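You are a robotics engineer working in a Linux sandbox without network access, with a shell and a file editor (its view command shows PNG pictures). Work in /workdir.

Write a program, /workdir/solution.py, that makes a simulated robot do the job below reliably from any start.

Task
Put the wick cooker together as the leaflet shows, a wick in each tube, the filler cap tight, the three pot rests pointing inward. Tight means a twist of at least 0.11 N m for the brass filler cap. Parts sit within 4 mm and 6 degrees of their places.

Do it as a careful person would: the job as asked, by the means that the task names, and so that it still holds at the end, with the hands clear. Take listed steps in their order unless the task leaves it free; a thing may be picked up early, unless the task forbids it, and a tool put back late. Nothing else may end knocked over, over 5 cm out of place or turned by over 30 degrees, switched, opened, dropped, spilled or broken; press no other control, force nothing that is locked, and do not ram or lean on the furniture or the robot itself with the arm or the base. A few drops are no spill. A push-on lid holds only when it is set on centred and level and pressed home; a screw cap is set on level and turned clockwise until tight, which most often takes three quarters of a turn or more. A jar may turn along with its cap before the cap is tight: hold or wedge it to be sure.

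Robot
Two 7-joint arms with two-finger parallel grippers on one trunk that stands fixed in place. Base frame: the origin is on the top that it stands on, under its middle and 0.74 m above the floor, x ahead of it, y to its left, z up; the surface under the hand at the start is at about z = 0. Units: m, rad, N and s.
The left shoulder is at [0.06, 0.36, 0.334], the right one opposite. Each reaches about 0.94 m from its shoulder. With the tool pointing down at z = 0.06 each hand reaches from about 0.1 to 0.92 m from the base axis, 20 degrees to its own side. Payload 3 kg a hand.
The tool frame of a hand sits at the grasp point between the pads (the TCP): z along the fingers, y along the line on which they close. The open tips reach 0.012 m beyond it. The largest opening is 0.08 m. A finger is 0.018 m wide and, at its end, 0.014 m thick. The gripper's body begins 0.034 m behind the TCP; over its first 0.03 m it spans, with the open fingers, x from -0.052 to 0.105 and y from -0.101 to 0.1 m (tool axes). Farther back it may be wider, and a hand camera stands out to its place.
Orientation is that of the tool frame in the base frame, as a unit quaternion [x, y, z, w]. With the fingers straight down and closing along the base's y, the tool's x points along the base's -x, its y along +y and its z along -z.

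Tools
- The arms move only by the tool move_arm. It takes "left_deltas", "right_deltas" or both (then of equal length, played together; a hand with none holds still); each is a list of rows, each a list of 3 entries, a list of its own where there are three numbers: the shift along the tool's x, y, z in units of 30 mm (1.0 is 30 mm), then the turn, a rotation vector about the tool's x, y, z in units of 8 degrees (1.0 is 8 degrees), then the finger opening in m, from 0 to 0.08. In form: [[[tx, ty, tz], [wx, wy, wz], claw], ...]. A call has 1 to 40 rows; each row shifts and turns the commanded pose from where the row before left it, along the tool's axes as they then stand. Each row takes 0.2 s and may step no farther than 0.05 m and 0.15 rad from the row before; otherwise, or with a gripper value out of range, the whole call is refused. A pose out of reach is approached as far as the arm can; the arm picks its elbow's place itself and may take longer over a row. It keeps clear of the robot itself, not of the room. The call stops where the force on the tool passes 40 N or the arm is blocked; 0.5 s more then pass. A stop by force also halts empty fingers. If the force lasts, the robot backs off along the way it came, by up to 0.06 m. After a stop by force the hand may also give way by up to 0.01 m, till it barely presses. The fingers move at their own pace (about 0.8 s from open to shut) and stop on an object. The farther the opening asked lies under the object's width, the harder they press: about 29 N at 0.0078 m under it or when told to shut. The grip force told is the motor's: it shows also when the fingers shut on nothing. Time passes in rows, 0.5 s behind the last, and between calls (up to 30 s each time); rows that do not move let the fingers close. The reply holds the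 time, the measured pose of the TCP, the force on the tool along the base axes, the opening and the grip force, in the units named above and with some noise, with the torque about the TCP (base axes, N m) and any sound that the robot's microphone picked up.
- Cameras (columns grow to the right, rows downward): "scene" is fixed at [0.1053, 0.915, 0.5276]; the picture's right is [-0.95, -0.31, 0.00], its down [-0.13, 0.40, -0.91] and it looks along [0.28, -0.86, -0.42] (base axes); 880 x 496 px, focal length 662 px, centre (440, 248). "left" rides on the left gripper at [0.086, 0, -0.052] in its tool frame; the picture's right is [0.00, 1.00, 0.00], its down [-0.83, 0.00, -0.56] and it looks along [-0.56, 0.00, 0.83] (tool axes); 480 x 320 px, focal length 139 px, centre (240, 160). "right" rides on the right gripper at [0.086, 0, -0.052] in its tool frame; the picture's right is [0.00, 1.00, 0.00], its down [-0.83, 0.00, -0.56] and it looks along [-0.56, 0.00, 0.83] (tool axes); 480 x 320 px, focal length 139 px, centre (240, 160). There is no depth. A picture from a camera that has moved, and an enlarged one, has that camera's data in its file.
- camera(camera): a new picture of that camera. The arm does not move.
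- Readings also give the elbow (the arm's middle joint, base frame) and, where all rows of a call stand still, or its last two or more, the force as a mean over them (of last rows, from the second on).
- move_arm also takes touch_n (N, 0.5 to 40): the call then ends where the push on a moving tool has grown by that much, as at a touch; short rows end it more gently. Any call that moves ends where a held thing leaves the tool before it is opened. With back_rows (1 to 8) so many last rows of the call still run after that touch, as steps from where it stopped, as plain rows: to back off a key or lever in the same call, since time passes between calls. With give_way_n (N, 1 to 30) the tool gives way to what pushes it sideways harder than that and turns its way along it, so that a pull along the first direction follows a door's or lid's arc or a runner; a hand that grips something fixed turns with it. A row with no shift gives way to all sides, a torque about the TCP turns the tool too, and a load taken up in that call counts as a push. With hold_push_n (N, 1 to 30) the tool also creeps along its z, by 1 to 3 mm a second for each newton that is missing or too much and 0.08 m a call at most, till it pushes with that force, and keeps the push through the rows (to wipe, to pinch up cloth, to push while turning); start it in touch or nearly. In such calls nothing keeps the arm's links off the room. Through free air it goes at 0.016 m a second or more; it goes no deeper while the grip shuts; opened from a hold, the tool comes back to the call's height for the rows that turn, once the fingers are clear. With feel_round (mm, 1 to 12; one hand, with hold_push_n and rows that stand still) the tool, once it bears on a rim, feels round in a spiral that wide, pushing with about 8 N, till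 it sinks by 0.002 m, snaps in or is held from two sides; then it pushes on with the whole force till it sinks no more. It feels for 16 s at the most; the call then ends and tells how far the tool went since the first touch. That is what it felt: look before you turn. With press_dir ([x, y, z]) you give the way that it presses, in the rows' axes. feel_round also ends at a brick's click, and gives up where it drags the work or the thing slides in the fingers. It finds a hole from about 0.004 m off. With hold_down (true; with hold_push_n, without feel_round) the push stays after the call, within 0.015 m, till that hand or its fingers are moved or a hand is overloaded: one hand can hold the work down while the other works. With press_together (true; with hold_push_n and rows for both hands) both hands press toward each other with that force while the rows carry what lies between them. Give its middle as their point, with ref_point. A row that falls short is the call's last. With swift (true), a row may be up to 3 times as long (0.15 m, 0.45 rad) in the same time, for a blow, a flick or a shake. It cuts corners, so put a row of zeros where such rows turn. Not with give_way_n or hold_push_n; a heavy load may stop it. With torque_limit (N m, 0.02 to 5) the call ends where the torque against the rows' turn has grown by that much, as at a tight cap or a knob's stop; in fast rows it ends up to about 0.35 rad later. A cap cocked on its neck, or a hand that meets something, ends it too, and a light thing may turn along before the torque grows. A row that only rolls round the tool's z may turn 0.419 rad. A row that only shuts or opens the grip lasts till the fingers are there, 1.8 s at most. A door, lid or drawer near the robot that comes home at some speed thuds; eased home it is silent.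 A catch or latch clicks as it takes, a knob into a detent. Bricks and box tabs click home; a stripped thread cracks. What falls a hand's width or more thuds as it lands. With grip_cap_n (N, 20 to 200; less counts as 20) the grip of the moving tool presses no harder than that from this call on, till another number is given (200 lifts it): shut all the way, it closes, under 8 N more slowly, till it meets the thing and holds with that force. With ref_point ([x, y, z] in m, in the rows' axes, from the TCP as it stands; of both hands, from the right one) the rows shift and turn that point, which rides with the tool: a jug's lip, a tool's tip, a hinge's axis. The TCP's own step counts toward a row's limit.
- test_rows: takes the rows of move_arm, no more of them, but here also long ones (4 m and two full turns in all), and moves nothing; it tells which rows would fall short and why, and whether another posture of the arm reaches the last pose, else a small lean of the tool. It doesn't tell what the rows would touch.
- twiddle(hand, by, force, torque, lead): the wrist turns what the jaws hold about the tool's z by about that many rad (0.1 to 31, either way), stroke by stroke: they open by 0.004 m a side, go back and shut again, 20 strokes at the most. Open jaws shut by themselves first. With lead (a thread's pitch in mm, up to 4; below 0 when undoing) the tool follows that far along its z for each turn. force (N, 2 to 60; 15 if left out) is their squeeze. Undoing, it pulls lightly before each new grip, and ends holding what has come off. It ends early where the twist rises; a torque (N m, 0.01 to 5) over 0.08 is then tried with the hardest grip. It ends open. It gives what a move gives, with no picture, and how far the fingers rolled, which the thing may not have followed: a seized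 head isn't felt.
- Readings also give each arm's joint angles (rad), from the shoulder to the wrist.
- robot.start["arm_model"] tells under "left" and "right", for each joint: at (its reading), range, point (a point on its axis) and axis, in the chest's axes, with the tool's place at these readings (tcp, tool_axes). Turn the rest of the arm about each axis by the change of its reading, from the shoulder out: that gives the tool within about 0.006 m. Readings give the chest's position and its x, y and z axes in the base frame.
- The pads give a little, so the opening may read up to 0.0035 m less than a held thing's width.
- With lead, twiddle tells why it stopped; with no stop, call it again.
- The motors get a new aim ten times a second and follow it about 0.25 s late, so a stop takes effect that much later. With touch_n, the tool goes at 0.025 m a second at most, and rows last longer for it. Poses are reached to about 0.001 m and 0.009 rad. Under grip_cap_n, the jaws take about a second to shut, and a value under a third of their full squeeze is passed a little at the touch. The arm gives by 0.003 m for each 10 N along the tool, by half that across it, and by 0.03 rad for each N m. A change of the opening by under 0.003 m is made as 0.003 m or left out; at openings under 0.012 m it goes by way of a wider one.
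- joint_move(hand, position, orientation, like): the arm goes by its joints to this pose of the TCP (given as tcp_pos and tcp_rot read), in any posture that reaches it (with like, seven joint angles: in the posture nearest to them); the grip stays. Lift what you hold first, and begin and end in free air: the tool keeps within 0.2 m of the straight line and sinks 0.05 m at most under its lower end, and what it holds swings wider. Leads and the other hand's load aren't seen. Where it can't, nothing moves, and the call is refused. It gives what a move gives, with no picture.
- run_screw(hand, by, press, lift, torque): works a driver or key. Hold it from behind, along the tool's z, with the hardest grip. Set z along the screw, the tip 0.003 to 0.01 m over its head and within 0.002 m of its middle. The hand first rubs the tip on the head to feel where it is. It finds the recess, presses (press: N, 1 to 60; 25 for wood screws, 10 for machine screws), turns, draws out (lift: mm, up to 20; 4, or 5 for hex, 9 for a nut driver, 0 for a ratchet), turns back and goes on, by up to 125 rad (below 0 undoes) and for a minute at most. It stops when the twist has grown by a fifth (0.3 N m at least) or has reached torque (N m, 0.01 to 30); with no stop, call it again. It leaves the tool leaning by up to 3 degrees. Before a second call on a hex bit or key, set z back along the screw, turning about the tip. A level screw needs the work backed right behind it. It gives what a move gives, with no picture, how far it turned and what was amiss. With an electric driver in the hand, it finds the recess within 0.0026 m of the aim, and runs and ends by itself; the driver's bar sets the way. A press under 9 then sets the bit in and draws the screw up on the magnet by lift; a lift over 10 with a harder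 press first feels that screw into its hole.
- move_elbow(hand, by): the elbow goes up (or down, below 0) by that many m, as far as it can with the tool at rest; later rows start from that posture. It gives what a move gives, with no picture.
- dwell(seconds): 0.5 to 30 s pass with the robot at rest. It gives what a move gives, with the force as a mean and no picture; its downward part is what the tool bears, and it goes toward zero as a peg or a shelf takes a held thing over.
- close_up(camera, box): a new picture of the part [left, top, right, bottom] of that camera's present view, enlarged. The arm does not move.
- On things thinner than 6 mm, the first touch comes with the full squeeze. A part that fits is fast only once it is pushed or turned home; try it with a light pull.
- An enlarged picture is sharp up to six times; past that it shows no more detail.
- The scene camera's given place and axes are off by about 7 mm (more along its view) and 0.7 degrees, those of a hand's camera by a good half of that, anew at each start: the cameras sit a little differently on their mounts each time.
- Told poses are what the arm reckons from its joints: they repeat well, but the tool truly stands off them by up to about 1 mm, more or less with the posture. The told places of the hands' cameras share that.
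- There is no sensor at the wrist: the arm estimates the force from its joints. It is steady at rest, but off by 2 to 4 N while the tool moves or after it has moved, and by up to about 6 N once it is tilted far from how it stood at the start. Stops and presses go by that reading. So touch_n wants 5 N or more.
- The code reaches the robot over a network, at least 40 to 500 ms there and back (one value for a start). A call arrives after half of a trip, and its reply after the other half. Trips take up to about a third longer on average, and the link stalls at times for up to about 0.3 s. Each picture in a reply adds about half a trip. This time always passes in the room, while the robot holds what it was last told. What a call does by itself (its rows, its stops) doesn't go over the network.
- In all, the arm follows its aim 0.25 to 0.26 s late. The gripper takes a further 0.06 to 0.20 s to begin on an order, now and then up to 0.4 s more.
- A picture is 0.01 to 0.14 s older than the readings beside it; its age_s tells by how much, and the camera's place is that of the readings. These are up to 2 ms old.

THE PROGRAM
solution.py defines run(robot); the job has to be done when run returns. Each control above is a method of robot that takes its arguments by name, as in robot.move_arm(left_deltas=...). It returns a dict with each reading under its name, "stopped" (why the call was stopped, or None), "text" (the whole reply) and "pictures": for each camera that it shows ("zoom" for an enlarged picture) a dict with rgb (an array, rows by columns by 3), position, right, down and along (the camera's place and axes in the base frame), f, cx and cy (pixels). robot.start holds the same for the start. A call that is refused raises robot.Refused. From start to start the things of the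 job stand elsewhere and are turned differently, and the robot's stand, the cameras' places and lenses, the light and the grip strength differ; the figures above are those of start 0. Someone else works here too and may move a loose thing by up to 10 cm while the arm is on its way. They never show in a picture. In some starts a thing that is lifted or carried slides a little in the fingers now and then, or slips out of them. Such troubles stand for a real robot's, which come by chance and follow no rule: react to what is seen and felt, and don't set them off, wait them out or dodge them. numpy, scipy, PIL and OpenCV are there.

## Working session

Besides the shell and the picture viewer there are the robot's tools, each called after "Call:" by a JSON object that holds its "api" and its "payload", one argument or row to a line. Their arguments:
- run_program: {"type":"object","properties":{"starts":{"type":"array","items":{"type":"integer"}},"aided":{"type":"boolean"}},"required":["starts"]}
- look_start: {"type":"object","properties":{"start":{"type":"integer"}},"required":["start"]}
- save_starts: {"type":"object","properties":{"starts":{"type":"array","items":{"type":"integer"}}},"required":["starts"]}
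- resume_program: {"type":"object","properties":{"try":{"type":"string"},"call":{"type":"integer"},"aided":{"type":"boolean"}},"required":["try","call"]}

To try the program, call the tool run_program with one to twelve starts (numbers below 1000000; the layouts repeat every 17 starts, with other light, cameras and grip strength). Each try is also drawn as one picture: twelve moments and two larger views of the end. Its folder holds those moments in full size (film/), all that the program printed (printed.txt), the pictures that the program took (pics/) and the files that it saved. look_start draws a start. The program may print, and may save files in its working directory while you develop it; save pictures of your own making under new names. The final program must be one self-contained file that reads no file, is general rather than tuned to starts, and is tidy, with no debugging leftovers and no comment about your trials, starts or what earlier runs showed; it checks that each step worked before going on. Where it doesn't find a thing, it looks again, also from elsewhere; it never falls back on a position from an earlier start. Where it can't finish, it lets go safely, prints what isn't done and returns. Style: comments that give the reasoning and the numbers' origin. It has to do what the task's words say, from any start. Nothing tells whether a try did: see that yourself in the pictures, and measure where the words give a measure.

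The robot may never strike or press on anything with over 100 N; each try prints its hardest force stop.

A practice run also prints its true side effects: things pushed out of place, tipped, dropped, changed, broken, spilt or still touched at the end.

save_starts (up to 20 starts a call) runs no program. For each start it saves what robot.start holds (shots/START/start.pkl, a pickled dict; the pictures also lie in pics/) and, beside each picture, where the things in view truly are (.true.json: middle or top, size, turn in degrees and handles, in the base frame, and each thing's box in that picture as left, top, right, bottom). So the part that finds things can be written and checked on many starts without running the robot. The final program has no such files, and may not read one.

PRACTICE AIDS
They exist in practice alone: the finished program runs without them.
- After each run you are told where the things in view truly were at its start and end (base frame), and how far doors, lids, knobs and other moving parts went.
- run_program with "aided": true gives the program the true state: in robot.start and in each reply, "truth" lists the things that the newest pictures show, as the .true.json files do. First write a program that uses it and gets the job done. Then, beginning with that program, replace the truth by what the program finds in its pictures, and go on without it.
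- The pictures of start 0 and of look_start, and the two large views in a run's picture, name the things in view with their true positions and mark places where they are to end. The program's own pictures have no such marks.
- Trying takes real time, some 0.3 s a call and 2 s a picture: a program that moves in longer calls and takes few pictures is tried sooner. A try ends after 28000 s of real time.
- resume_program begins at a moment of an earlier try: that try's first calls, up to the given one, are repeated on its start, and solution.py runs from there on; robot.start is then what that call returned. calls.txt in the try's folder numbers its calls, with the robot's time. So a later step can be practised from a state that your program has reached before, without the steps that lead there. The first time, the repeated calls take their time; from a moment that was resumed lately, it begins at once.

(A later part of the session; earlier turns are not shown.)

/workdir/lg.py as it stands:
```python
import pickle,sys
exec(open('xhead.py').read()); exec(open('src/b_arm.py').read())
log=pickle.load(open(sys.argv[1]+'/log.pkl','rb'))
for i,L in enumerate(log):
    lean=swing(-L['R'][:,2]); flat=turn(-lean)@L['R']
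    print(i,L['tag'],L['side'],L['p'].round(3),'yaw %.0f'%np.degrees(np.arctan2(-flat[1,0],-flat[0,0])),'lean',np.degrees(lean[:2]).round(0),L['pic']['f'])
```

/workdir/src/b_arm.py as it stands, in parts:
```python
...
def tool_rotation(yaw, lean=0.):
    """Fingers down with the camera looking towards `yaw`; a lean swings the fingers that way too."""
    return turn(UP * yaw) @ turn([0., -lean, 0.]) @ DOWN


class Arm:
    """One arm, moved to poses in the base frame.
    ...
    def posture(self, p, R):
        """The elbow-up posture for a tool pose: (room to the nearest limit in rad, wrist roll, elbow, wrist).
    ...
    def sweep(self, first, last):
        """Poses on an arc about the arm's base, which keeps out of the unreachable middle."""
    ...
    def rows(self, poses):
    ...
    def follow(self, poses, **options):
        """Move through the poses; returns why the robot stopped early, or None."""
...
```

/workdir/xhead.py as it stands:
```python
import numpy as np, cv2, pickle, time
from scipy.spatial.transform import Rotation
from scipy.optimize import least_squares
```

Call:
{"api": "run_program", "payload": {
  "starts": [1,2,3,5,6,7,8,9,10,11,12,14],
  "aided": true
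}}

```text
start 1: the program ran to its end; ended at 135 s after 123 calls; force stops 0; side effects: none; picture: runs/013_start1/film.png
truly, at the start (base frame, m): green fuel tank middle [0.333, -0.002, 0.062], turned 83.0 degrees; cotton wick middle [0.252, -0.152, 0.041], turned -90.0 degrees; cotton wick middle [0.252, -0.2, 0.041], turned -90.0 degrees; cotton wick middle [0.252, -0.248, 0.041], turned -90.0 degrees; cotton wick middle [0.302, -0.152, 0.041], turned -90.0 degrees; cotton wick middle [0.302, -0.2, 0.041], turned -90.0 degrees; cotton wick middle [0.302, -0.248, 0.041], turned -90.0 degrees; narrow burner sleeve middle [0.258, 0.358, 0.051], turned -170.0 degrees; wide burner sleeve middle [0.094, 0.127, 0.043], turned 57.0 degrees; wind shield middle [0.432, 0.228, 0.054], turned -90.0 degrees; flame spreader middle [0.342, -0.304, 0.021], turned -90.0 degrees; iron pot rest middle [0.438, -0.147, 0.072], turned 0.0 degrees; iron pot rest middle [0.439, -0.197, 0.072], turned 0.0 degrees; iron pot rest middle [0.439, -0.247, 0.072], turned 0.0 degrees; brass filler cap middle [0.407, -0.347, 0.014], turned -88.0 degrees; leaflet middle [0.629, -0.002, 0.133], turned -90.0 degrees
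truly, at the end (base frame, m): green fuel tank middle [0.333, -0.002, 0.062], turned 83.0 degrees; cotton wick middle [0.252, -0.152, 0.041], turned -90.0 degrees; cotton wick middle [0.252, -0.2, 0.041], turned -90.0 degrees; cotton wick middle [0.252, -0.248, 0.041], turned -90.0 degrees; cotton wick middle [0.302, -0.152, 0.041], turned -90.0 degrees; cotton wick middle [0.302, -0.2, 0.041], turned -90.0 degrees; cotton wick middle [0.302, -0.248, 0.041], turned -90.0 degrees; narrow burner sleeve middle [0.258, 0.358, 0.051], turned -170.0 degrees; wide burner sleeve middle [0.094, 0.127, 0.043], turned 57.0 degrees; wind shield middle [0.432, 0.228, 0.054], turned -90.0 degrees; flame spreader middle [0.342, -0.304, 0.021], turned -90.0 degrees; iron pot rest middle [0.438, -0.147, 0.072], turned 0.0 degrees; iron pot rest middle [0.439, -0.197, 0.072], turned 0.0 degrees; iron pot rest middle [0.439, -0.247, 0.072], turned 0.0 degrees; brass filler cap middle [0.407, -0.347, 0.014], turned -88.0 degrees; blue napkin middle [0.461, -0.438, 0.018], its own corners [[0.342, -0.411, 0.001], [0.454, -0.382, 0.001], [0.538, -0.38, 0.001], [0.454, -0.553, 0.001]], 26% lying open
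unreachable left [ 0.265 -0.12   0.204]
unreachable left [ 0.236 -0.099  0.204]

start 2: the program ran to its end; ended at 107 s after 129 calls; force stops 0; side effects: none; picture: runs/013_start2/film.png
truly, at the start (base frame, m): green fuel tank middle [0.362, -0.032, 0.062], turned -90.0 degrees; cotton wick middle [0.252, -0.202, 0.041], turned -90.0 degrees; cotton wick middle [0.252, -0.25, 0.041], turned -90.0 degrees; cotton wick middle [0.252, -0.298, 0.041], turned -90.0 degrees; cotton wick middle [0.302, -0.202, 0.041], turned -90.0 degrees; cotton wick middle [0.302, -0.25, 0.041], turned -90.0 degrees; cotton wick middle [0.302, -0.298, 0.041], turned -90.0 degrees; narrow burner sleeve middle [0.309, 0.22, 0.051], turned -39.0 degrees; wide burner sleeve middle [0.166, 0.082, 0.047], turned 161.0 degrees; wind shield middle [0.432, 0.178, 0.054], turned -90.0 degrees; flame spreader middle [0.259, -0.357, 0.021], turned -131.0 degrees; iron pot rest middle [0.438, -0.197, 0.072], turned 0.0 degrees; iron pot rest middle [0.438, -0.247, 0.072], turned 0.0 degrees; iron pot rest middle [0.438, -0.297, 0.072], turned 0.0 degrees; brass filler cap middle [0.464, -0.364, 0.016], turned 166.0 degrees; leaflet middle [0.622, -0.032, 0.133], turned -90.0 degrees
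truly, at the end (base frame, m): green fuel tank middle [0.362, -0.032, 0.062], turned -90.0 degrees; cotton wick middle [0.252, -0.202, 0.041], turned -90.0 degrees; cotton wick middle [0.252, -0.25, 0.041], turned -90.0 degrees; cotton wick middle [0.252, -0.298, 0.041], turned -90.0 degrees; cotton wick middle [0.302, -0.202, 0.041], turned -90.0 degrees; cotton wick middle [0.302, -0.25, 0.041], turned -90.0 degrees; cotton wick middle [0.302, -0.298, 0.041], turned -90.0 degrees; narrow burner sleeve middle [0.309, 0.22, 0.051], turned -39.0 degrees; wide burner sleeve middle [0.166, 0.082, 0.047], turned 161.0 degrees; wind shield middle [0.432, 0.178, 0.054], turned -90.0 degrees; flame spreader middle [0.259, -0.357, 0.021], turned -131.0 degrees; iron pot rest middle [0.438, -0.197, 0.072], turned 0.0 degrees; iron pot rest middle [0.438, -0.247, 0.072], turned 0.0 degrees; iron pot rest middle [0.438, -0.297, 0.072], turned 0.0 degrees; brass filler cap middle [0.464, -0.364, 0.016], turned 166.0 degrees; blue napkin middle [0.461, -0.488, 0.018], its own corners [[0.342, -0.461, 0.001], [0.454, -0.432, 0.001], [0.538, -0.431, 0.001], [0.454, -0.603, 0.001]], 26% lying open
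unreachable left [ 0.294 -0.15   0.204]
unreachable left [ 0.265 -0.129  0.204]
unreachable left [ 0.327 -0.164  0.204]
unreachable left [ 0.244 -0.1    0.204]
unreachable left [ 0.166 -0.069  0.188]
unreachable left [ 0.127 -0.064  0.188]
unreachable left [ 0.091 -0.049  0.188]

start 3: the program ran to its end; ended at 108 s after 121 calls; force stops 0; side effects: none; picture: runs/013_start3/film.png
truly, at the start (base frame, m): green fuel tank middle [0.362, 0.018, 0.062], turned -90.0 degrees; cotton wick middle [0.252, -0.152, 0.041], turned -90.0 degrees; cotton wick middle [0.252, -0.2, 0.041], turned -90.0 degrees; cotton wick middle [0.252, -0.248, 0.041], turned -90.0 degrees; cotton wick middle [0.302, -0.152, 0.041], turned -90.0 degrees; cotton wick middle [0.302, -0.2, 0.041], turned -90.0 degrees; cotton wick middle [0.302, -0.248, 0.041], turned -90.0 degrees; narrow burner sleeve middle [0.204, 0.378, 0.047], turned 148.0 degrees; wide burner sleeve middle [0.144, 0.202, 0.043], turned -3.0 degrees; wind shield middle [0.38, 0.293, 0.054], turned -79.0 degrees; flame spreader middle [0.291, -0.339, 0.021], turned 121.0 degrees; iron pot rest middle [0.438, -0.147, 0.072], turned 0.0 degrees; iron pot rest middle [0.438, -0.197, 0.072], turned 0.0 degrees; iron pot rest middle [0.438, -0.247, 0.072], turned 0.0 degrees; brass filler cap middle [0.459, -0.325, 0.016], turned 38.0 degrees; leaflet middle [0.635, -0.013, 0.133], turned -90.0 degrees
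truly, at the end (base frame, m): green fuel tank middle [0.362, 0.018, 0.062], turned -90.0 degrees; cotton wick middle [0.252, -0.152, 0.041], turned -90.0 degrees; cotton wick middle [0.252, -0.2, 0.041], turned -90.0 degrees; cotton wick middle [0.252, -0.248, 0.041], turned -90.0 degrees; cotton wick middle [0.302, -0.152, 0.041], turned -90.0 degrees; cotton wick middle [0.302, -0.2, 0.041], turned -90.0 degrees; cotton wick middle [0.302, -0.248, 0.041], turned -90.0 degrees; narrow burner sleeve middle [0.204, 0.378, 0.047], turned 148.0 degrees; wide burner sleeve middle [0.144, 0.202, 0.043], turned -3.0 degrees; wind shield middle [0.38, 0.293, 0.054], turned -79.0 degrees; flame spreader middle [0.291, -0.339, 0.021], turned 121.0 degrees; iron pot rest middle [0.438, -0.147, 0.072], turned 0.0 degrees; iron pot rest middle [0.438, -0.197, 0.072], turned 0.0 degrees; iron pot rest middle [0.438, -0.247, 0.072], turned 0.0 degrees; brass filler cap middle [0.459, -0.325, 0.016], turned 38.0 degrees; blue napkin middle [0.461, -0.438, 0.018], its own corners [[0.342, -0.411, 0.001], [0.454, -0.382, 0.001], [0.538, -0.381, 0.001], [0.454, -0.553, 0.001]], 26% lying open

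start 5: the program ran to its end; ended at 131 s after 121 calls; force stops 0; side effects: none; picture: runs/013_start5/film.png
truly, at the start (base frame, m): green fuel tank middle [0.353, 0.009, 0.062], turned -22.0 degrees; cotton wick middle [0.252, -0.152, 0.041], turned -90.0 degrees; cotton wick middle [0.252, -0.2, 0.041], turned -90.0 degrees; cotton wick middle [0.252, -0.248, 0.041], turned -90.0 degrees; cotton wick middle [0.302, -0.152, 0.041], turned -90.0 degrees; cotton wick middle [0.302, -0.2, 0.041], turned -90.0 degrees; cotton wick middle [0.302, -0.248, 0.041], turned -90.0 degrees; narrow burner sleeve middle [0.244, 0.348, 0.051], turned 10.0 degrees; wide burner sleeve middle [0.272, 0.213, 0.051], turned -90.0 degrees; wind shield middle [0.443, 0.261, 0.054], turned -177.0 degrees; flame spreader middle [0.3, -0.313, 0.021], turned 144.0 degrees; iron pot rest middle [0.438, -0.147, 0.072], turned 0.0 degrees; iron pot rest middle [0.438, -0.197, 0.072], turned 0.0 degrees; iron pot rest middle [0.438, -0.247, 0.072], turned 0.0 degrees; brass filler cap middle [0.522, -0.31, 0.013], turned 160.0 degrees; leaflet middle [0.629, 0.044, 0.133], turned -89.0 degrees
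truly, at the end (base frame, m): green fuel tank middle [0.353, 0.009, 0.062], turned -22.0 degrees; cotton wick middle [0.252, -0.152, 0.041], turned -90.0 degrees; cotton wick middle [0.252, -0.2, 0.041], turned -90.0 degrees; cotton wick middle [0.252, -0.248, 0.041], turned -90.0 degrees; cotton wick middle [0.302, -0.152, 0.041], turned -90.0 degrees; cotton wick middle [0.302, -0.2, 0.041], turned -90.0 degrees; cotton wick middle [0.302, -0.248, 0.041], turned -90.0 degrees; narrow burner sleeve middle [0.244, 0.348, 0.051], turned 10.0 degrees; wide burner sleeve middle [0.272, 0.213, 0.051], turned -90.0 degrees; wind shield middle [0.443, 0.261, 0.054], turned -177.0 degrees; flame spreader middle [0.3, -0.313, 0.021], turned 144.0 degrees; iron pot rest middle [0.438, -0.147, 0.072], turned 0.0 degrees; iron pot rest middle [0.438, -0.197, 0.072], turned 0.0 degrees; iron pot rest middle [0.438, -0.247, 0.072], turned 0.0 degrees; brass filler cap middle [0.522, -0.31, 0.013], turned 160.0 degrees; blue napkin middle [0.461, -0.438, 0.018], its own corners [[0.342, -0.411, 0.001], [0.454, -0.382, 0.001], [0.538, -0.381, 0.001], [0.454, -0.553, 0.001]], 26% lying open

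start 6: the program ran to its end; ended at 147 s after 125 calls; force stops 0; side effects: none; picture: runs/013_start6/film.png
truly, at the start (base frame, m): green fuel tank middle [0.362, 0.018, 0.062], turned -90.0 degrees; cotton wick middle [0.252, -0.152, 0.041], turned -90.0 degrees; cotton wick middle [0.252, -0.2, 0.041], turned -90.0 degrees; cotton wick middle [0.252, -0.248, 0.041], turned -90.0 degrees; cotton wick middle [0.302, -0.152, 0.041], turned -90.0 degrees; cotton wick middle [0.302, -0.2, 0.041], turned -90.0 degrees; cotton wick middle [0.302, -0.248, 0.041], turned -90.0 degrees; narrow burner sleeve middle [0.218, 0.314, 0.051], turned 25.0 degrees; wide burner sleeve middle [0.069, 0.141, 0.043], turned -4.0 degrees; wind shield middle [0.414, 0.319, 0.054], turned 41.0 degrees; flame spreader middle [0.342, -0.304, 0.021], turned -90.0 degrees; iron pot rest middle [0.438, -0.147, 0.072], turned 0.0 degrees; iron pot rest middle [0.438, -0.197, 0.072], turned 0.0 degrees; iron pot rest middle [0.438, -0.247, 0.072], turned 0.0 degrees; brass filler cap middle [0.45, -0.336, 0.016], turned -32.0 degrees; leaflet middle [0.627, 0.013, 0.133], turned -89.0 degrees
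truly, at the end (base frame, m): green fuel tank middle [0.362, 0.018, 0.062], turned -90.0 degrees; cotton wick middle [0.252, -0.152, 0.041], turned -90.0 degrees; cotton wick middle [0.252, -0.2, 0.041], turned -90.0 degrees; cotton wick middle [0.252, -0.248, 0.041], turned -90.0 degrees; cotton wick middle [0.302, -0.152, 0.041], turned -90.0 degrees; cotton wick middle [0.302, -0.2, 0.041], turned -90.0 degrees; cotton wick middle [0.302, -0.248, 0.041], turned -90.0 degrees; narrow burner sleeve middle [0.218, 0.314, 0.051], turned 25.0 degrees; wide burner sleeve middle [0.069, 0.141, 0.043], turned -4.0 degrees; wind shield middle [0.414, 0.319, 0.054], turned 41.0 degrees; flame spreader middle [0.342, -0.304, 0.021], turned -90.0 degrees; iron pot rest middle [0.438, -0.147, 0.072], turned 0.0 degrees; iron pot rest middle [0.438, -0.197, 0.072], turned 0.0 degrees; iron pot rest middle [0.438, -0.247, 0.072], turned 0.0 degrees; brass filler cap middle [0.45, -0.336, 0.016], turned -32.0 degrees; orange t-shirt middle [0.326, 0.529, 0.046], its own corners (two of the hem, then the upper outer ends) [[0.283, 0.431, 0.002], [0.302, 0.463, 0.001], [0.366, 0.433, 0.031], [0.351, 0.433, 0.004]], the middle of its top edge [0.347, 0.588, 0.079], 12% lying open
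unreachable left [ 0.069 -0.01   0.184]
unreachable left [ 0.03  -0.005  0.184]
unreachable left [-0.006  0.01   0.184]

start 7: the program ran to its end; ended at 136 s after 122 calls; force stops 0; side effects: none; picture: runs/013_start7/film.png
truly, at the start (base frame, m): green fuel tank middle [0.372, 0.008, 0.062], turned 102.0 degrees; cotton wick middle [0.243, -0.15, 0.041], turned -89.0 degrees; cotton wick middle [0.244, -0.198, 0.041], turned -89.0 degrees; cotton wick middle [0.244, -0.246, 0.041], turned -89.0 degrees; cotton wick middle [0.293, -0.15, 0.041], turned -89.0 degrees; cotton wick middle [0.294, -0.198, 0.041], turned -89.0 degrees; cotton wick middle [0.294, -0.246, 0.041], turned -89.0 degrees; narrow burner sleeve middle [0.305, 0.336, 0.051], turned 153.0 degrees; wide burner sleeve middle [0.18, 0.219, 0.049], turned 67.0 degrees; wind shield middle [0.426, 0.303, 0.054], turned 94.0 degrees; flame spreader middle [0.288, -0.348, 0.019], turned 10.0 degrees; iron pot rest middle [0.429, -0.143, 0.072], turned 1.0 degrees; iron pot rest middle [0.43, -0.193, 0.072], turned 1.0 degrees; iron pot rest middle [0.431, -0.243, 0.072], turned 1.0 degrees; brass filler cap middle [0.478, -0.275, 0.016], turned 179.0 degrees; leaflet middle [0.625, 0.109, 0.133], turned -89.0 degrees
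truly, at the end (base frame, m): green fuel tank middle [0.372, 0.008, 0.062], turned 102.0 degrees; cotton wick middle [0.243, -0.15, 0.041], turned -89.0 degrees; cotton wick middle [0.244, -0.198, 0.041], turned -89.0 degrees; cotton wick middle [0.244, -0.246, 0.041], turned -89.0 degrees; cotton wick middle [0.293, -0.15, 0.041], turned -89.0 degrees; cotton wick middle [0.294, -0.198, 0.041], turned -89.0 degrees; cotton wick middle [0.294, -0.246, 0.041], turned -89.0 degrees; narrow burner sleeve middle [0.305, 0.336, 0.051], turned 153.0 degrees; wide burner sleeve middle [0.18, 0.219, 0.049], turned 67.0 degrees; wind shield middle [0.426, 0.303, 0.054], turned 94.0 degrees; flame spreader middle [0.288, -0.348, 0.019], turned 10.0 degrees; iron pot rest middle [0.429, -0.143, 0.072], turned 1.0 degrees; iron pot rest middle [0.43, -0.193, 0.072], turned 1.0 degrees; iron pot rest middle [0.431, -0.243, 0.072], turned 1.0 degrees; brass filler cap middle [0.478, -0.275, 0.016], turned 179.0 degrees; blue napkin middle [0.461, -0.438, 0.018], its own corners [[0.342, -0.411, 0.001], [0.454, -0.382, 0.001], [0.538, -0.381, 0.001], [0.454, -0.553, 0.001]], 26% lying open

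start 8: the program ran to its end; ended at 107 s after 120 calls; force stops 0; side effects: none; picture: runs/013_start8/film.png
truly, at the start (base frame, m): green fuel tank middle [0.362, 0.018, 0.062], turned -90.0 degrees; cotton wick middle [0.252, -0.152, 0.041], turned -90.0 degrees; cotton wick middle [0.252, -0.2, 0.041], turned -90.0 degrees; cotton wick middle [0.252, -0.248, 0.041], turned -90.0 degrees; cotton wick middle [0.302, -0.152, 0.041], turned -90.0 degrees; cotton wick middle [0.302, -0.2, 0.041], turned -90.0 degrees; cotton wick middle [0.302, -0.248, 0.041], turned -90.0 degrees; narrow burner sleeve middle [0.325, 0.364, 0.051], turned 81.0 degrees; wide burner sleeve middle [0.226, 0.201, 0.051], turned -170.0 degrees; wind shield middle [0.432, 0.228, 0.054], turned -90.0 degrees; flame spreader middle [0.266, -0.335, 0.021], turned -110.0 degrees; iron pot rest middle [0.438, -0.147, 0.072], turned 0.0 degrees; iron pot rest middle [0.439, -0.197, 0.072], turned 0.0 degrees; iron pot rest middle [0.439, -0.247, 0.072], turned 0.0 degrees; brass filler cap middle [0.479, -0.282, 0.016], turned 122.0 degrees; leaflet middle [0.622, 0.018, 0.133], turned -90.0 degrees
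truly, at the end (base frame, m): green fuel tank middle [0.362, 0.018, 0.062], turned -90.0 degrees; cotton wick middle [0.252, -0.152, 0.041], turned -90.0 degrees; cotton wick middle [0.252, -0.2, 0.041], turned -90.0 degrees; cotton wick middle [0.252, -0.248, 0.041], turned -90.0 degrees; cotton wick middle [0.302, -0.152, 0.041], turned -90.0 degrees; cotton wick middle [0.302, -0.2, 0.041], turned -90.0 degrees; cotton wick middle [0.302, -0.248, 0.041], turned -90.0 degrees; narrow burner sleeve middle [0.325, 0.364, 0.051], turned 81.0 degrees; wide burner sleeve middle [0.226, 0.201, 0.051], turned -170.0 degrees; wind shield middle [0.432, 0.228, 0.054], turned -90.0 degrees; flame spreader middle [0.266, -0.335, 0.021], turned -110.0 degrees; iron pot rest middle [0.438, -0.147, 0.072], turned 0.0 degrees; iron pot rest middle [0.439, -0.197, 0.072], turned 0.0 degrees; iron pot rest middle [0.439, -0.247, 0.072], turned 0.0 degrees; brass filler cap middle [0.479, -0.282, 0.016], turned 122.0 degrees; blue napkin middle [0.461, -0.438, 0.018], its own corners [[0.342, -0.411, 0.001], [0.454, -0.382, 0.001], [0.538, -0.38, 0.001], [0.454, -0.553, 0.001]], 26% lying open

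start 9: the program ran to its end; ended at 122 s after 124 calls; force stops 0; side effects: none; picture: runs/013_start9/film.png
truly, at the start (base frame, m): green fuel tank middle [0.359, 0.0, 0.062], turned 8.0 degrees; narrow burner sleeve middle [0.303, 0.321, 0.051], turned 61.0 degrees; wide burner sleeve middle [0.224, 0.303, 0.051], turned -174.0 degrees; wind shield middle [0.432, 0.228, 0.054], turned -90.0 degrees; flame spreader middle [0.306, -0.311, 0.021], turned -139.0 degrees; iron pot rest middle [0.439, -0.147, 0.072], turned 0.0 degrees; iron pot rest middle [0.439, -0.197, 0.072], turned 0.0 degrees; iron pot rest middle [0.439, -0.247, 0.072], turned 0.0 degrees; brass filler cap middle [0.484, -0.311, 0.016], turned 29.0 degrees; leaflet middle [0.635, 0.022, 0.133], turned -90.0 degrees; blue napkin middle [0.461, -0.438, 0.018], its own corners [[0.342, -0.411, 0.001], [0.454, -0.382, 0.001], [0.538, -0.38, 0.001], [0.454, -0.553, 0.001]], 26% lying open; blue work board middle [0.362, 0.018, 0.018], turned -90.0 degrees
truly, at the end (base frame, m): green fuel tank middle [0.359, 0.0, 0.062], turned 8.0 degrees; cotton wick middle [0.252, -0.152, 0.041], turned -90.0 degrees; cotton wick middle [0.252, -0.2, 0.041], turned -90.0 degrees; cotton wick middle [0.252, -0.248, 0.041], turned -90.0 degrees; cotton wick middle [0.302, -0.152, 0.041], turned -90.0 degrees; cotton wick middle [0.302, -0.2, 0.041], turned -90.0 degrees; cotton wick middle [0.302, -0.248, 0.041], turned -90.0 degrees; narrow burner sleeve middle [0.303, 0.321, 0.051], turned 61.0 degrees; wide burner sleeve middle [0.224, 0.303, 0.051], turned -174.0 degrees; wind shield middle [0.432, 0.228, 0.054], turned -90.0 degrees; flame spreader middle [0.306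, -0.311, 0.021], turned -139.0 degrees; iron pot rest middle [0.439, -0.147, 0.072], turned 0.0 degrees; iron pot rest middle [0.439, -0.197, 0.072], turned 0.0 degrees; iron pot rest middle [0.439, -0.247, 0.072], turned 0.0 degrees; brass filler cap middle [0.484, -0.311, 0.016], turned 29.0 degrees; blue napkin middle [0.461, -0.438, 0.018], its own corners [[0.342, -0.411, 0.001], [0.454, -0.382, 0.001], [0.538, -0.38, 0.001], [0.454, -0.553, 0.001]], 26% lying open
unreachable left [ 0.291 -0.118  0.204]
unreachable left [ 0.262 -0.097  0.204]

start 10: the program ran to its end; ended at 120 s after 123 calls; force stops 0; side effects: none; picture: runs/013_start10/film.png
truly, at the start (base frame, m): green fuel tank middle [0.362, 0.018, 0.062], turned -90.0 degrees; cotton wick middle [0.252, -0.152, 0.041], turned -90.0 degrees; cotton wick middle [0.252, -0.2, 0.041], turned -90.0 degrees; cotton wick middle [0.252, -0.248, 0.041], turned -90.0 degrees; cotton wick middle [0.302, -0.152, 0.041], turned -90.0 degrees; cotton wick middle [0.302, -0.2, 0.041], turned -90.0 degrees; cotton wick middle [0.302, -0.248, 0.041], turned -90.0 degrees; narrow burner sleeve middle [0.232, 0.338, 0.051], turned -7.0 degrees; wind shield middle [0.413, 0.272, 0.054], turned -114.0 degrees; flame spreader middle [0.262, -0.354, 0.018], turned -108.0 degrees; iron pot rest middle [0.438, -0.147, 0.072], turned 0.0 degrees; iron pot rest middle [0.438, -0.197, 0.072], turned 0.0 degrees; iron pot rest middle [0.438, -0.247, 0.072], turned 0.0 degrees; brass filler cap middle [0.514, -0.338, 0.013], turned 168.0 degrees; leaflet middle [0.633, 0.055, 0.133], turned -90.0 degrees; blue napkin middle [0.461, -0.438, 0.018], its own corners [[0.342, -0.411, 0.001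], [0.454, -0.382, 0.001], [0.538, -0.381, 0.001], [0.454, -0.553, 0.001]], 26% lying open
truly, at the end (base frame, m): green fuel tank middle [0.362, 0.018, 0.062], turned -90.0 degrees; cotton wick middle [0.252, -0.152, 0.041], turned -90.0 degrees; cotton wick middle [0.252, -0.2, 0.041], turned -90.0 degrees; cotton wick middle [0.252, -0.248, 0.041], turned -90.0 degrees; cotton wick middle [0.302, -0.152, 0.041], turned -90.0 degrees; cotton wick middle [0.302, -0.2, 0.041], turned -90.0 degrees; cotton wick middle [0.302, -0.248, 0.041], turned -90.0 degrees; narrow burner sleeve middle [0.232, 0.338, 0.051], turned -7.0 degrees; wide burner sleeve middle [0.096, 0.124, 0.043], turned -91.0 degrees; wind shield middle [0.413, 0.272, 0.054], turned -114.0 degrees; flame spreader middle [0.262, -0.354, 0.018], turned -108.0 degrees; iron pot rest middle [0.438, -0.147, 0.072], turned 0.0 degrees; iron pot rest middle [0.438, -0.197, 0.072], turned 0.0 degrees; iron pot rest middle [0.438, -0.247, 0.072], turned 0.0 degrees; brass filler cap middle [0.514, -0.338, 0.013], turned 168.0 degrees; blue napkin middle [0.461, -0.438, 0.018], its own corners [[0.342, -0.411, 0.001], [0.454, -0.382, 0.001], [0.538, -0.381, 0.001], [0.454, -0.553, 0.001]], 26% lying open
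unreachable left [ 0.096 -0.027  0.184]
unreachable left [ 0.057 -0.022  0.184]
unreachable left [ 0.021 -0.007  0.184]

start 11: the program ran to its end; ended at 125 s after 122 calls; force stops 0; side effects: none; picture: runs/013_start11/film.png
truly, at the start (base frame, m): green fuel tank middle [0.368, -0.002, 0.062], turned 8.0 degrees; cotton wick middle [0.302, -0.152, 0.041], turned -90.0 degrees; cotton wick middle [0.302, -0.2, 0.041], turned -90.0 degrees; cotton wick middle [0.302, -0.248, 0.041], turned -90.0 degrees; narrow burner sleeve middle [0.238, 0.364, 0.051], turned 87.0 degrees; wind shield middle [0.419, 0.324, 0.054], turned -92.0 degrees; flame spreader middle [0.497, -0.309, 0.021], turned 16.0 degrees; iron pot rest middle [0.438, -0.147, 0.072], turned 0.0 degrees; iron pot rest middle [0.438, -0.197, 0.072], turned 0.0 degrees; iron pot rest middle [0.438, -0.247, 0.072], turned 0.0 degrees; brass filler cap middle [0.414, -0.314, 0.016], turned 14.0 degrees; leaflet middle [0.622, 0.018, 0.133], turned -90.0 degrees; blue napkin middle [0.461, -0.438, 0.018], its own corners [[0.342, -0.411, 0.001], [0.454, -0.382, 0.001], [0.538, -0.381, 0.001], [0.454, -0.553, 0.001]], 26% lying open; blue work board middle [0.362, 0.018, 0.018], turned -90.0 degrees
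truly, at the end (base frame, m): green fuel tank middle [0.368, -0.002, 0.062], turned 8.0 degrees; cotton wick middle [0.252, -0.152, 0.041], turned -90.0 degrees; cotton wick middle [0.252, -0.2, 0.041], turned -90.0 degrees; cotton wick middle [0.252, -0.248, 0.041], turned -90.0 degrees; cotton wick middle [0.302, -0.152, 0.041], turned -90.0 degrees; cotton wick middle [0.302, -0.2, 0.041], turned -90.0 degrees; cotton wick middle [0.302, -0.248, 0.041], turned -90.0 degrees; narrow burner sleeve middle [0.238, 0.364, 0.051], turned 87.0 degrees; wide burner sleeve middle [0.272, 0.213, 0.051], turned -90.0 degrees; wind shield middle [0.419, 0.324, 0.054], turned -92.0 degrees; flame spreader middle [0.497, -0.309, 0.021], turned 16.0 degrees; iron pot rest middle [0.438, -0.147, 0.072], turned 0.0 degrees; iron pot rest middle [0.438, -0.197, 0.072], turned 0.0 degrees; iron pot rest middle [0.438, -0.247, 0.072], turned 0.0 degrees; brass filler cap middle [0.414, -0.314, 0.016], turned 14.0 degrees; orange t-shirt middle [0.326, 0.529, 0.046], its own corners (two of the hem, then the upper outer ends) [[0.283, 0.431, 0.002], [0.302, 0.463, 0.001], [0.366, 0.433, 0.031], [0.351, 0.433, 0.004]], the middle of its top edge [0.347, 0.588, 0.079], 12% lying open

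start 12: the program ran to its end; ended at 114 s after 136 calls; force stops 0; side effects: pressed on wallx- with the arm or base; picture: runs/013_start12/film.png
truly, at the start (base frame, m): green fuel tank middle [0.285, 0.003, 0.062], turned -3.0 degrees; cotton wick middle [0.196, -0.15, 0.041], turned -89.0 degrees; cotton wick middle [0.197, -0.198, 0.041], turned -89.0 degrees; cotton wick middle [0.198, -0.246, 0.041], turned -89.0 degrees; cotton wick middle [0.246, -0.149, 0.041], turned -89.0 degrees; cotton wick middle [0.247, -0.197, 0.041], turned -89.0 degrees; cotton wick middle [0.248, -0.245, 0.041], turned -89.0 degrees; narrow burner sleeve middle [0.194, 0.398, 0.048], turned 92.0 degrees; wide burner sleeve middle [0.178, 0.254, 0.051], turned 15.0 degrees; wind shield middle [0.368, 0.234, 0.054], turned -89.0 degrees; flame spreader middle [0.289, -0.3, 0.021], turned -89.0 degrees; iron pot rest middle [0.382, -0.141, 0.072], turned 1.0 degrees; iron pot rest middle [0.383, -0.191, 0.072], turned 1.0 degrees; iron pot rest middle [0.384, -0.241, 0.072], turned 1.0 degrees; brass filler cap middle [0.393, -0.322, 0.016], turned 9.0 degrees; leaflet middle [0.574, -0.016, 0.133], turned -89.0 degrees
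truly, at the end (base frame, m): green fuel tank middle [0.285, 0.003, 0.062], turned -3.0 degrees; cotton wick middle [0.196, -0.15, 0.041], turned -89.0 degrees; cotton wick middle [0.197, -0.198, 0.041], turned -89.0 degrees; cotton wick middle [0.198, -0.246, 0.041], turned -89.0 degrees; cotton wick middle [0.246, -0.149, 0.041], turned -89.0 degrees; cotton wick middle [0.247, -0.197, 0.041], turned -89.0 degrees; cotton wick middle [0.248, -0.245, 0.041], turned -89.0 degrees; narrow burner sleeve middle [0.194, 0.398, 0.048], turned 92.0 degrees; wide burner sleeve middle [0.178, 0.254, 0.051], turned 15.0 degrees; wind shield middle [0.368, 0.234, 0.054], turned -89.0 degrees; flame spreader middle [0.289, -0.3, 0.021], turned -89.0 degrees; iron pot rest middle [0.382, -0.141, 0.072], turned 1.0 degrees; iron pot rest middle [0.383, -0.191, 0.072], turned 1.0 degrees; iron pot rest middle [0.384, -0.241, 0.072], turned 1.0 degrees; brass filler cap middle [0.393, -0.322, 0.016], turned 9.0 degrees; blue work board middle [0.302, 0.023, 0.018], turned -89.0 degrees
unreachable right [0.231 0.097 0.177]
stopped stopped in row 7 (right hand): the arm was blocked (forearm on something outside); the commanded pose is now the measured one
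stopped stopped in row 2 (right hand): the arm was blocked (forearm on something outside); the commanded pose is now the measured one
stopped stopped in row 5 (right hand): the arm was blocked (hand on the other arm); the commanded pose is now the measured one
unreachable left [ 0.339 -0.091  0.177]
unreachable left [ 0.313 -0.102  0.177]
unreachable left [ 0.285 -0.106  0.177]
unreachable left [ 0.362 -0.074  0.177]
unreachable left [ 0.257 -0.102  0.177]
unreachable left [ 0.379 -0.051  0.177]
unreachable left [ 0.231 -0.091  0.177]
unreachable left [ 0.39  -0.025  0.177]
unreachable left [ 0.27  -0.006  0.232]
unreachable left [ 0.268 -0.001  0.232]
unreachable left [0.268 0.003 0.232]
unreachable left [0.406 0.093 0.186]
unreachable left [0.368 0.088 0.186]
unreachable left [0.33  0.093 0.186]

start 14: the program ran to its end; ended at 127 s after 124 calls; force stops 0; side effects: none; picture: runs/013_start14/film.png
truly, at the start (base frame, m): green fuel tank middle [0.341, -0.006, 0.062], turned 177.0 degrees; cotton wick middle [0.252, -0.152, 0.041], turned -90.0 degrees; cotton wick middle [0.252, -0.2, 0.041], turned -90.0 degrees; cotton wick middle [0.252, -0.248, 0.041], turned -90.0 degrees; cotton wick middle [0.302, -0.152, 0.041], turned -90.0 degrees; cotton wick middle [0.302, -0.2, 0.041], turned -90.0 degrees; cotton wick middle [0.302, -0.248, 0.041], turned -90.0 degrees; narrow burner sleeve middle [0.096, 0.218, 0.043], turned 5.0 degrees; wide burner sleeve middle [0.238, 0.209, 0.051], turned 123.0 degrees; wind shield middle [0.432, 0.228, 0.054], turned -90.0 degrees; flame spreader middle [0.357, -0.311, 0.021], turned 17.0 degrees; iron pot rest middle [0.438, -0.147, 0.072], turned 0.0 degrees; iron pot rest middle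 [0.439, -0.197, 0.072], turned 0.0 degrees; iron pot rest middle [0.439, -0.247, 0.072], turned 0.0 degrees; brass filler cap middle [0.461, -0.339, 0.016], turned -85.0 degrees; leaflet middle [0.634, 0.032, 0.133], turned -90.0 degrees
truly, at the end (base frame, m): green fuel tank middle [0.341, -0.006, 0.062], turned 177.0 degrees; cotton wick middle [0.252, -0.152, 0.041], turned -90.0 degrees; cotton wick middle [0.252, -0.2, 0.041], turned -90.0 degrees; cotton wick middle [0.252, -0.248, 0.041], turned -90.0 degrees; cotton wick middle [0.302, -0.152, 0.041], turned -90.0 degrees; cotton wick middle [0.302, -0.2, 0.041], turned -90.0 degrees; cotton wick middle [0.302, -0.248, 0.041], turned -90.0 degrees; narrow burner sleeve middle [0.096, 0.218, 0.043], turned 5.0 degrees; wide burner sleeve middle [0.238, 0.209, 0.051], turned 123.0 degrees; wind shield middle [0.432, 0.228, 0.054], turned -90.0 degrees; flame spreader middle [0.357, -0.311, 0.021], turned 17.0 degrees; iron pot rest middle [0.438, -0.147, 0.072], turned 0.0 degrees; iron pot rest middle [0.439, -0.197, 0.072], turned 0.0 degrees; iron pot rest middle [0.439, -0.247, 0.072], turned 0.0 degrees; brass filler cap middle [0.461, -0.339, 0.016], turned -85.0 degrees; blue napkin middle [0.461, -0.438, 0.018], its own corners [[0.342, -0.411, 0.001], [0.454, -0.382, 0.001], [0.538, -0.38, 0.001], [0.454, -0.553, 0.001]], 26% lying open
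unreachable left [ 0.273 -0.124  0.204]
unreachable left [ 0.244 -0.103  0.204]
unreachable left [0.096 0.067 0.184]
unreachable left [0.057 0.072 0.184]
```

```bash
cd /workdir; python3 lg.py runs/013_start12 | head -32 | cut -c1-80
```

```text
0 whole left [0.419 0.25  0.34 ] yaw 0 lean [-0. 23.] 139.2
1 whole right [ 0.42 -0.3   0.34] yaw -0 lean [ 0. 23.] 139.2
2 whole right [ 0.304 -0.117  0.338] yaw -0 lean [ 0. 23.] 139.2
3 survey right [ 0.304 -0.117  0.338] yaw -0 lean [ 0. 23.] 359.2
4 whole right [ 0.454 -0.237  0.339] yaw 0 lean [ 0. 23.] 139.2
5 survey right [ 0.454 -0.237  0.339] yaw 0 lean [ 0. 23.] 309.3
6 whole right [ 0.304 -0.337  0.339] yaw 0 lean [ 0. 23.] 139.2
7 survey right [ 0.304 -0.337  0.339] yaw 0 lean [ 0. 23.] 359.2
8 tubes right [ 0.39  -0.025  0.177] yaw -15 lean [12. 43.] 543.1
9 tubes right [ 0.3   -0.001  0.197] yaw -15 lean [ 0. -0.] 473.8
10 tubes right [0.313 0.108 0.177] yaw 75 lean [-43.  12.] 543.1
11 tubes right [0.29  0.018 0.197] yaw 75 lean [0. 0.] 473.8
12 tubes right [0.378 0.057 0.177] yaw 30 lean [-23.  39.] 517.9
13 tank right [0.403 0.071 0.204] yaw 30 lean [-22.  39.] 337.4
14 tank right [ 0.27  -0.006  0.232] yaw 30 lean [-0.  0.] 318.1
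15 cap right [ 0.394 -0.157  0.184] yaw 91 lean [-45.  -0.] 824.8
16 cap right [ 0.401 -0.352  0.185] yaw 105 lean [ 0. -0.] 824.8
17 spreader right [ 0.29  -0.135  0.188] yaw 90 lean [-45.  -0.] 824.8
18 spreader right [ 0.406 -0.184  0.188] yaw 45 lean [-32.  32.] 824.8
19 wick right [ 0.329 -0.091  0.182] yaw 45 lean [-32.  32.] 484.1
20 wick right [ 0.147 -0.066  0.182] yaw 120 lean [-39. -23.] 463.9
21 rest right [ 0.315 -0.073  0.186] yaw 120 lean [-39. -23.] 318.1
22 rest right [ 0.364 -0.146  0.188] yaw 121 lean [-14.  -9.] 232.0
23 whole left [0.305 0.122 0.339] yaw 0 lean [ 0. 23.] 139.2
24 survey left [0.305 0.122 0.339] yaw 0 lean [ 0. 23.] 247.4
25 whole left [0.454 0.243 0.338] yaw 0 lean [-0. 23.] 139.2
26 survey left [0.454 0.243 0.338] yaw 0 lean [-0. 23.] 253.1
27 whole left [0.304 0.342 0.339] yaw 0 lean [-0. 23.] 139.2
28 survey left [0.304 0.342 0.339] yaw 0 lean [-0. 23.] 247.4
29 tubes left [0.39  0.03  0.177] yaw 15 lean [-12.  43.] 543.1
30 tubes left [0.363 0.023 0.183] yaw 16 lean [-9. 30.] 445.4
31 tubes left [0.313 0.108 0.177] yaw 75 lean [-44.  11.] 543.1
```

View /workdir/runs/013_start12/film.png

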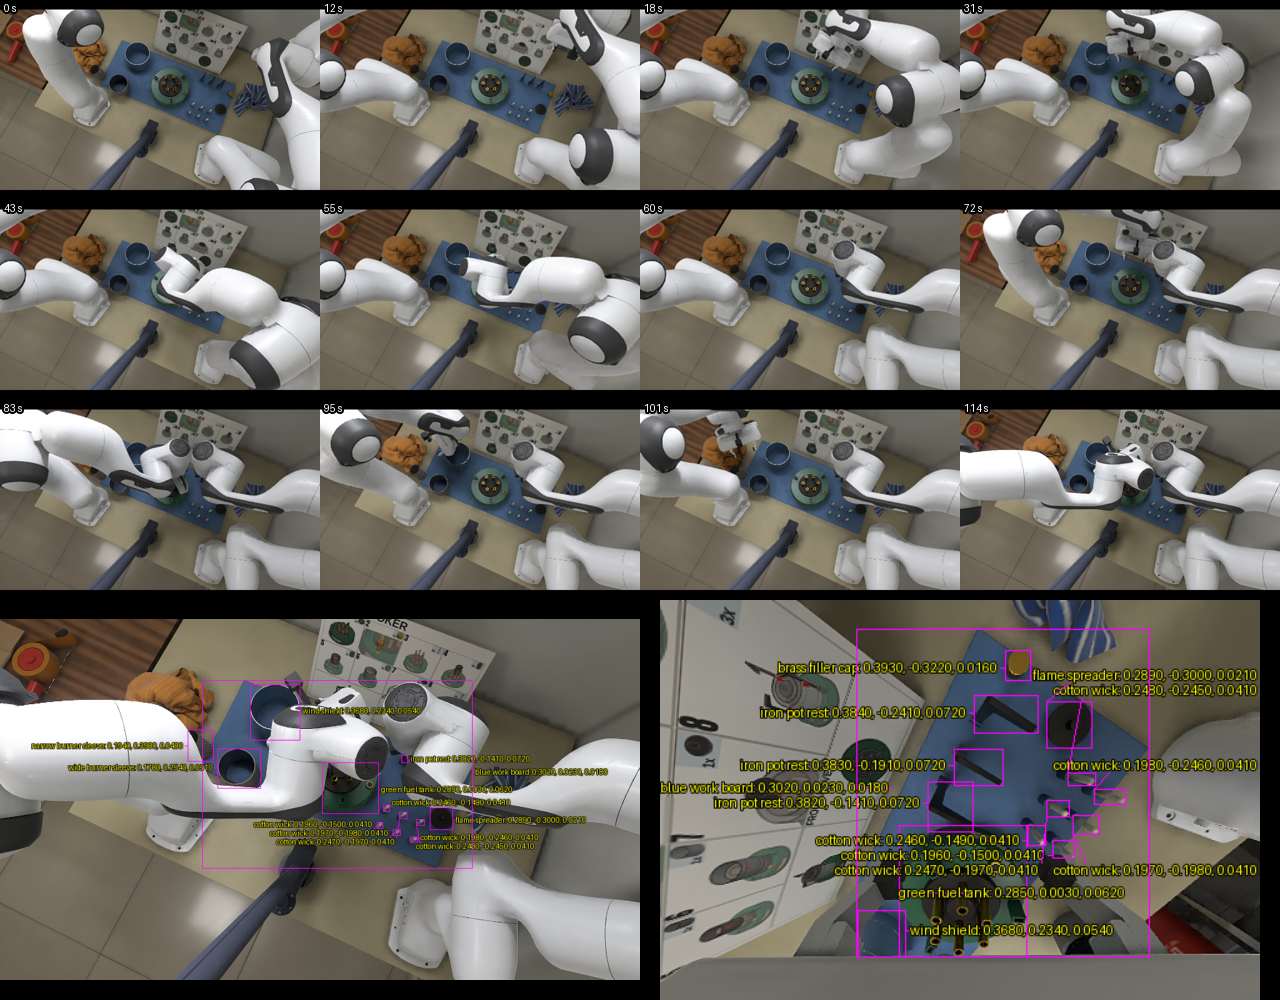

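```bash
cd /workdir
cat > x14.py <<'E'

def run(robot):
    a=Arm(robot,'right'); l=Arm(robot,'left')
    l.follow(l.sweep(l.aim,(np.array([.45,.42,.36]),tool_rotation(0))))
    seq=[(.42,-.3,.34,0,-23),(.304,-.117,.338,0,-23),(.454,-.237,.339,0,-23),(.304,-.337,.339,0,-23),(.39,-.025,.177,-15,-45),(.3,0,.197,-15,0),(.313,.108,.177,75,-45),(.29,.018,.197,75,0),(.378,.057,.177,30,-45),(.27,0,.232,30,0),(.394,-.157,.184,90,-45),(.4,-.352,.185,105,0),(.29,-.135,.188,90,-45),(.329,-.091,.182,45,-45),(.147,-.066,.182,120,-45),(.315,-.073,.186,120,-45),(.42,-.3,.34,0,0)]
    last={}
    rd=a.read
    def read(r): last['r']=r; return rd(r)
    a.read=read
    for x,y,z,yaw,lean in seq:
        p,R=np.array([x,y,z]),tool_rotation(np.radians(yaw),np.radians(lean))
        poses=a.sweep(a.aim,(p,R))
        t=robot.test_rows(right_deltas=a.rows(poses[:40]))['text']
        if 'every row' not in t: print(t); continue
        s=a.follow(poses)
        e=np.array(last['r']['right_elbow']); n=a.posture(p,R)[2]
        print((x,y,z,yaw,lean),s,'elbow',e,'nominal',n.round(3),'off %.3f'%np.linalg.norm(e-n),a.joints, last['r']['time_s'])
        if np.linalg.norm(e-n)>.03:
            p0=a.p
            r=robot.move_elbow(hand='right',by=.2); a.read(r)
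            print('    ->',r['right_elbow'],'off %.3f'%np.linalg.norm(r['right_elbow']-n),a.joints,'tcp moved',(a.p-p0).round(4),r['stopped'],r['time_s'])
            a.follow([a.aim]); print('    then miss',(a.p-p).round(4))
    print(r['text'][:600])
E
cat xhead.py src/b_arm.py x14.py > solution.py
```

```text
(no output)
```

Call:
{"api": "run_program", "payload": {
  "starts": [12],
  "aided": true
}}

```text
start 12: the program ran to its end; ended at 66 s after 51 calls; force stops 0; side effects: none; picture: runs/014_start12/film.png
truly, at the start (base frame, m): green fuel tank middle [0.285, 0.003, 0.062], turned -3.0 degrees; cotton wick middle [0.196, -0.15, 0.041], turned -89.0 degrees; cotton wick middle [0.197, -0.198, 0.041], turned -89.0 degrees; cotton wick middle [0.198, -0.246, 0.041], turned -89.0 degrees; cotton wick middle [0.246, -0.149, 0.041], turned -89.0 degrees; cotton wick middle [0.247, -0.197, 0.041], turned -89.0 degrees; cotton wick middle [0.248, -0.245, 0.041], turned -89.0 degrees; narrow burner sleeve middle [0.194, 0.398, 0.048], turned 92.0 degrees; wide burner sleeve middle [0.178, 0.254, 0.051], turned 15.0 degrees; wind shield middle [0.368, 0.234, 0.054], turned -89.0 degrees; flame spreader middle [0.289, -0.3, 0.021], turned -89.0 degrees; iron pot rest middle [0.382, -0.141, 0.072], turned 1.0 degrees; iron pot rest middle [0.383, -0.191, 0.072], turned 1.0 degrees; iron pot rest middle [0.384, -0.241, 0.072], turned 1.0 degrees; brass filler cap middle [0.393, -0.322, 0.016], turned 9.0 degrees; leaflet middle [0.574, -0.016, 0.133], turned -89.0 degrees
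truly, at the end (base frame, m): green fuel tank middle [0.285, 0.003, 0.062], turned -3.0 degrees; cotton wick middle [0.196, -0.15, 0.041], turned -89.0 degrees; cotton wick middle [0.197, -0.198, 0.041], turned -89.0 degrees; cotton wick middle [0.198, -0.246, 0.041], turned -89.0 degrees; cotton wick middle [0.246, -0.149, 0.041], turned -89.0 degrees; cotton wick middle [0.247, -0.197, 0.041], turned -89.0 degrees; cotton wick middle [0.248, -0.245, 0.041], turned -89.0 degrees; narrow burner sleeve middle [0.194, 0.398, 0.048], turned 92.0 degrees; wide burner sleeve middle [0.178, 0.254, 0.051], turned 15.0 degrees; wind shield middle [0.368, 0.234, 0.054], turned -89.0 degrees; flame spreader middle [0.289, -0.3, 0.021], turned -89.0 degrees; iron pot rest middle [0.382, -0.141, 0.072], turned 1.0 degrees; iron pot rest middle [0.383, -0.191, 0.072], turned 1.0 degrees; iron pot rest middle [0.384, -0.241, 0.072], turned 1.0 degrees; brass filler cap middle [0.393, -0.322, 0.016], turned 9.0 degrees; leaflet middle [0.574, -0.016, 0.133], turned -89.0 degrees
0.278  0.639] off 0.014 [ 0.396  0.117  0.391  2.374 -0.579  1.335 -0.433] 40.1
(0.4, -0.352, 0.185, 105, 0) None elbow [ 0.022  -0.3869  0.6571] nominal [ 0.024 -0.361  0.659] off 0.026 [ 0.22  -0.382 -0.225  2.901 -0.14   0.614 -1.709] 42.5
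(0.29, -0.135, 0.188, 90, -45) None elbow [ 0.0972 -0.2942  0.6518] nominal [ 0.101 -0.296  0.652] off 0.004 [ 0.419 -0.026  0.581  2.524 -0.393  1.353 -0.344] 45.0
(0.329, -0.091, 0.182, 45, -45) None elbow [ 0.1881 -0.277   0.6229] nominal [ 0.166 -0.255  0.625] off 0.032 [ 0.335  0.244  0.461  2.201 -0.077  1.51   0.079] 47.7
    -> [0.1871, -0.277, 0.6231] off 0.031 [ 0.335  0.243  0.461  2.203 -0.079  1.51   0.079] tcp moved [-0.0001 -0.0001  0.    ] None 48.5
    then miss [-0.0003 -0.0002 -0.0003]
(0.147, -0.066, 0.182, 120, -45) None elbow [ 0.165  -0.2951  0.636 ] nominal [ 0.064 -0.293  0.654] off 0.103 [-0.169  0.328  1.684  2.543 -0.63   1.489 -0.108] 54.1
    -> [0.0982, -0.2929, 0.6511] off 0.035 [-0.442  0.115  1.955  2.564 -0.483  1.379 -0.255] tcp moved [ 0.0001  0.     -0.0001] None 55.3
    then miss [0.0002 0.0005 0.0002]
(0.315, -0.073, 0.186, 120, -45) None elbow [ 0.066 -0.261  0.645] nominal [ 0.1   -0.278  0.648] off 0.038 [-0.681 -0.124  1.792  2.492 -0.569  1.164 -0.63 ] 58.2
    -> [0.066, -0.262, 0.6451] off 0.038 [-0.679 -0.124  1.792  2.494 -0.571  1.164 -0.628] tcp moved [-0.0003  0.     -0.0001] None 59.0
    then miss [-0.0001 -0.0002  0.0002]
(0.42, -0.3, 0.34, 0, 0) stopped in row 11 (right hand): the arm was blocked (forearm on something outside); the commanded pose is now the measured one elbow [ 0.1609 -0.499   0.6122] nominal [-0.042 -0.377  0.644] off 0.239 [-1.36   0.653  2.143  2.616 -0.974  1.34   0.208] 63.4
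    -> [0.0588, -0.4071, 0.657] off 0.106 [-2.128  0.368  2.85   2.663 -0.634  1.033 -0.054] tcp moved [-0.0001  0.0002 -0.0001] None 65.1
    then miss [-0.0397  0.1369 -0.0876]
time_s: 65.1
left_tcp_pos: [0.4502, 0.4195, 0.3595]
left_tcp_rot: [0.0, 1.0, 0.0, 0.0]
left_contact_force: [0.5, 1.5, -1.4]
left_ft_torque: [-0.22, 0.02, 0.04]
left_grip_width: 0.0801
left_gripper_force: 0.0
left_joint angles: [0.033, -0.499, -0.166, 2.492, -0.086, 1.145, -0.077]
left_elbow: [-0.019, 0.376, 0.65]
right_tcp_pos: [0.3802, -0.1629, 0.2523]
right_tcp_rot: [-0.545, 0.809, -0.218, -0.013]
right_contact_force: [0.2, -1.2, 1.6]
right_ft_torque: [0.13, 0.08, -0.05]
right_grip_width: 0.0801
right_gripper_force: 0.1
right_joint angles: [-2.128, 0.368, 2.85, 2.663, -0.634, 1.033, -0.054]
```

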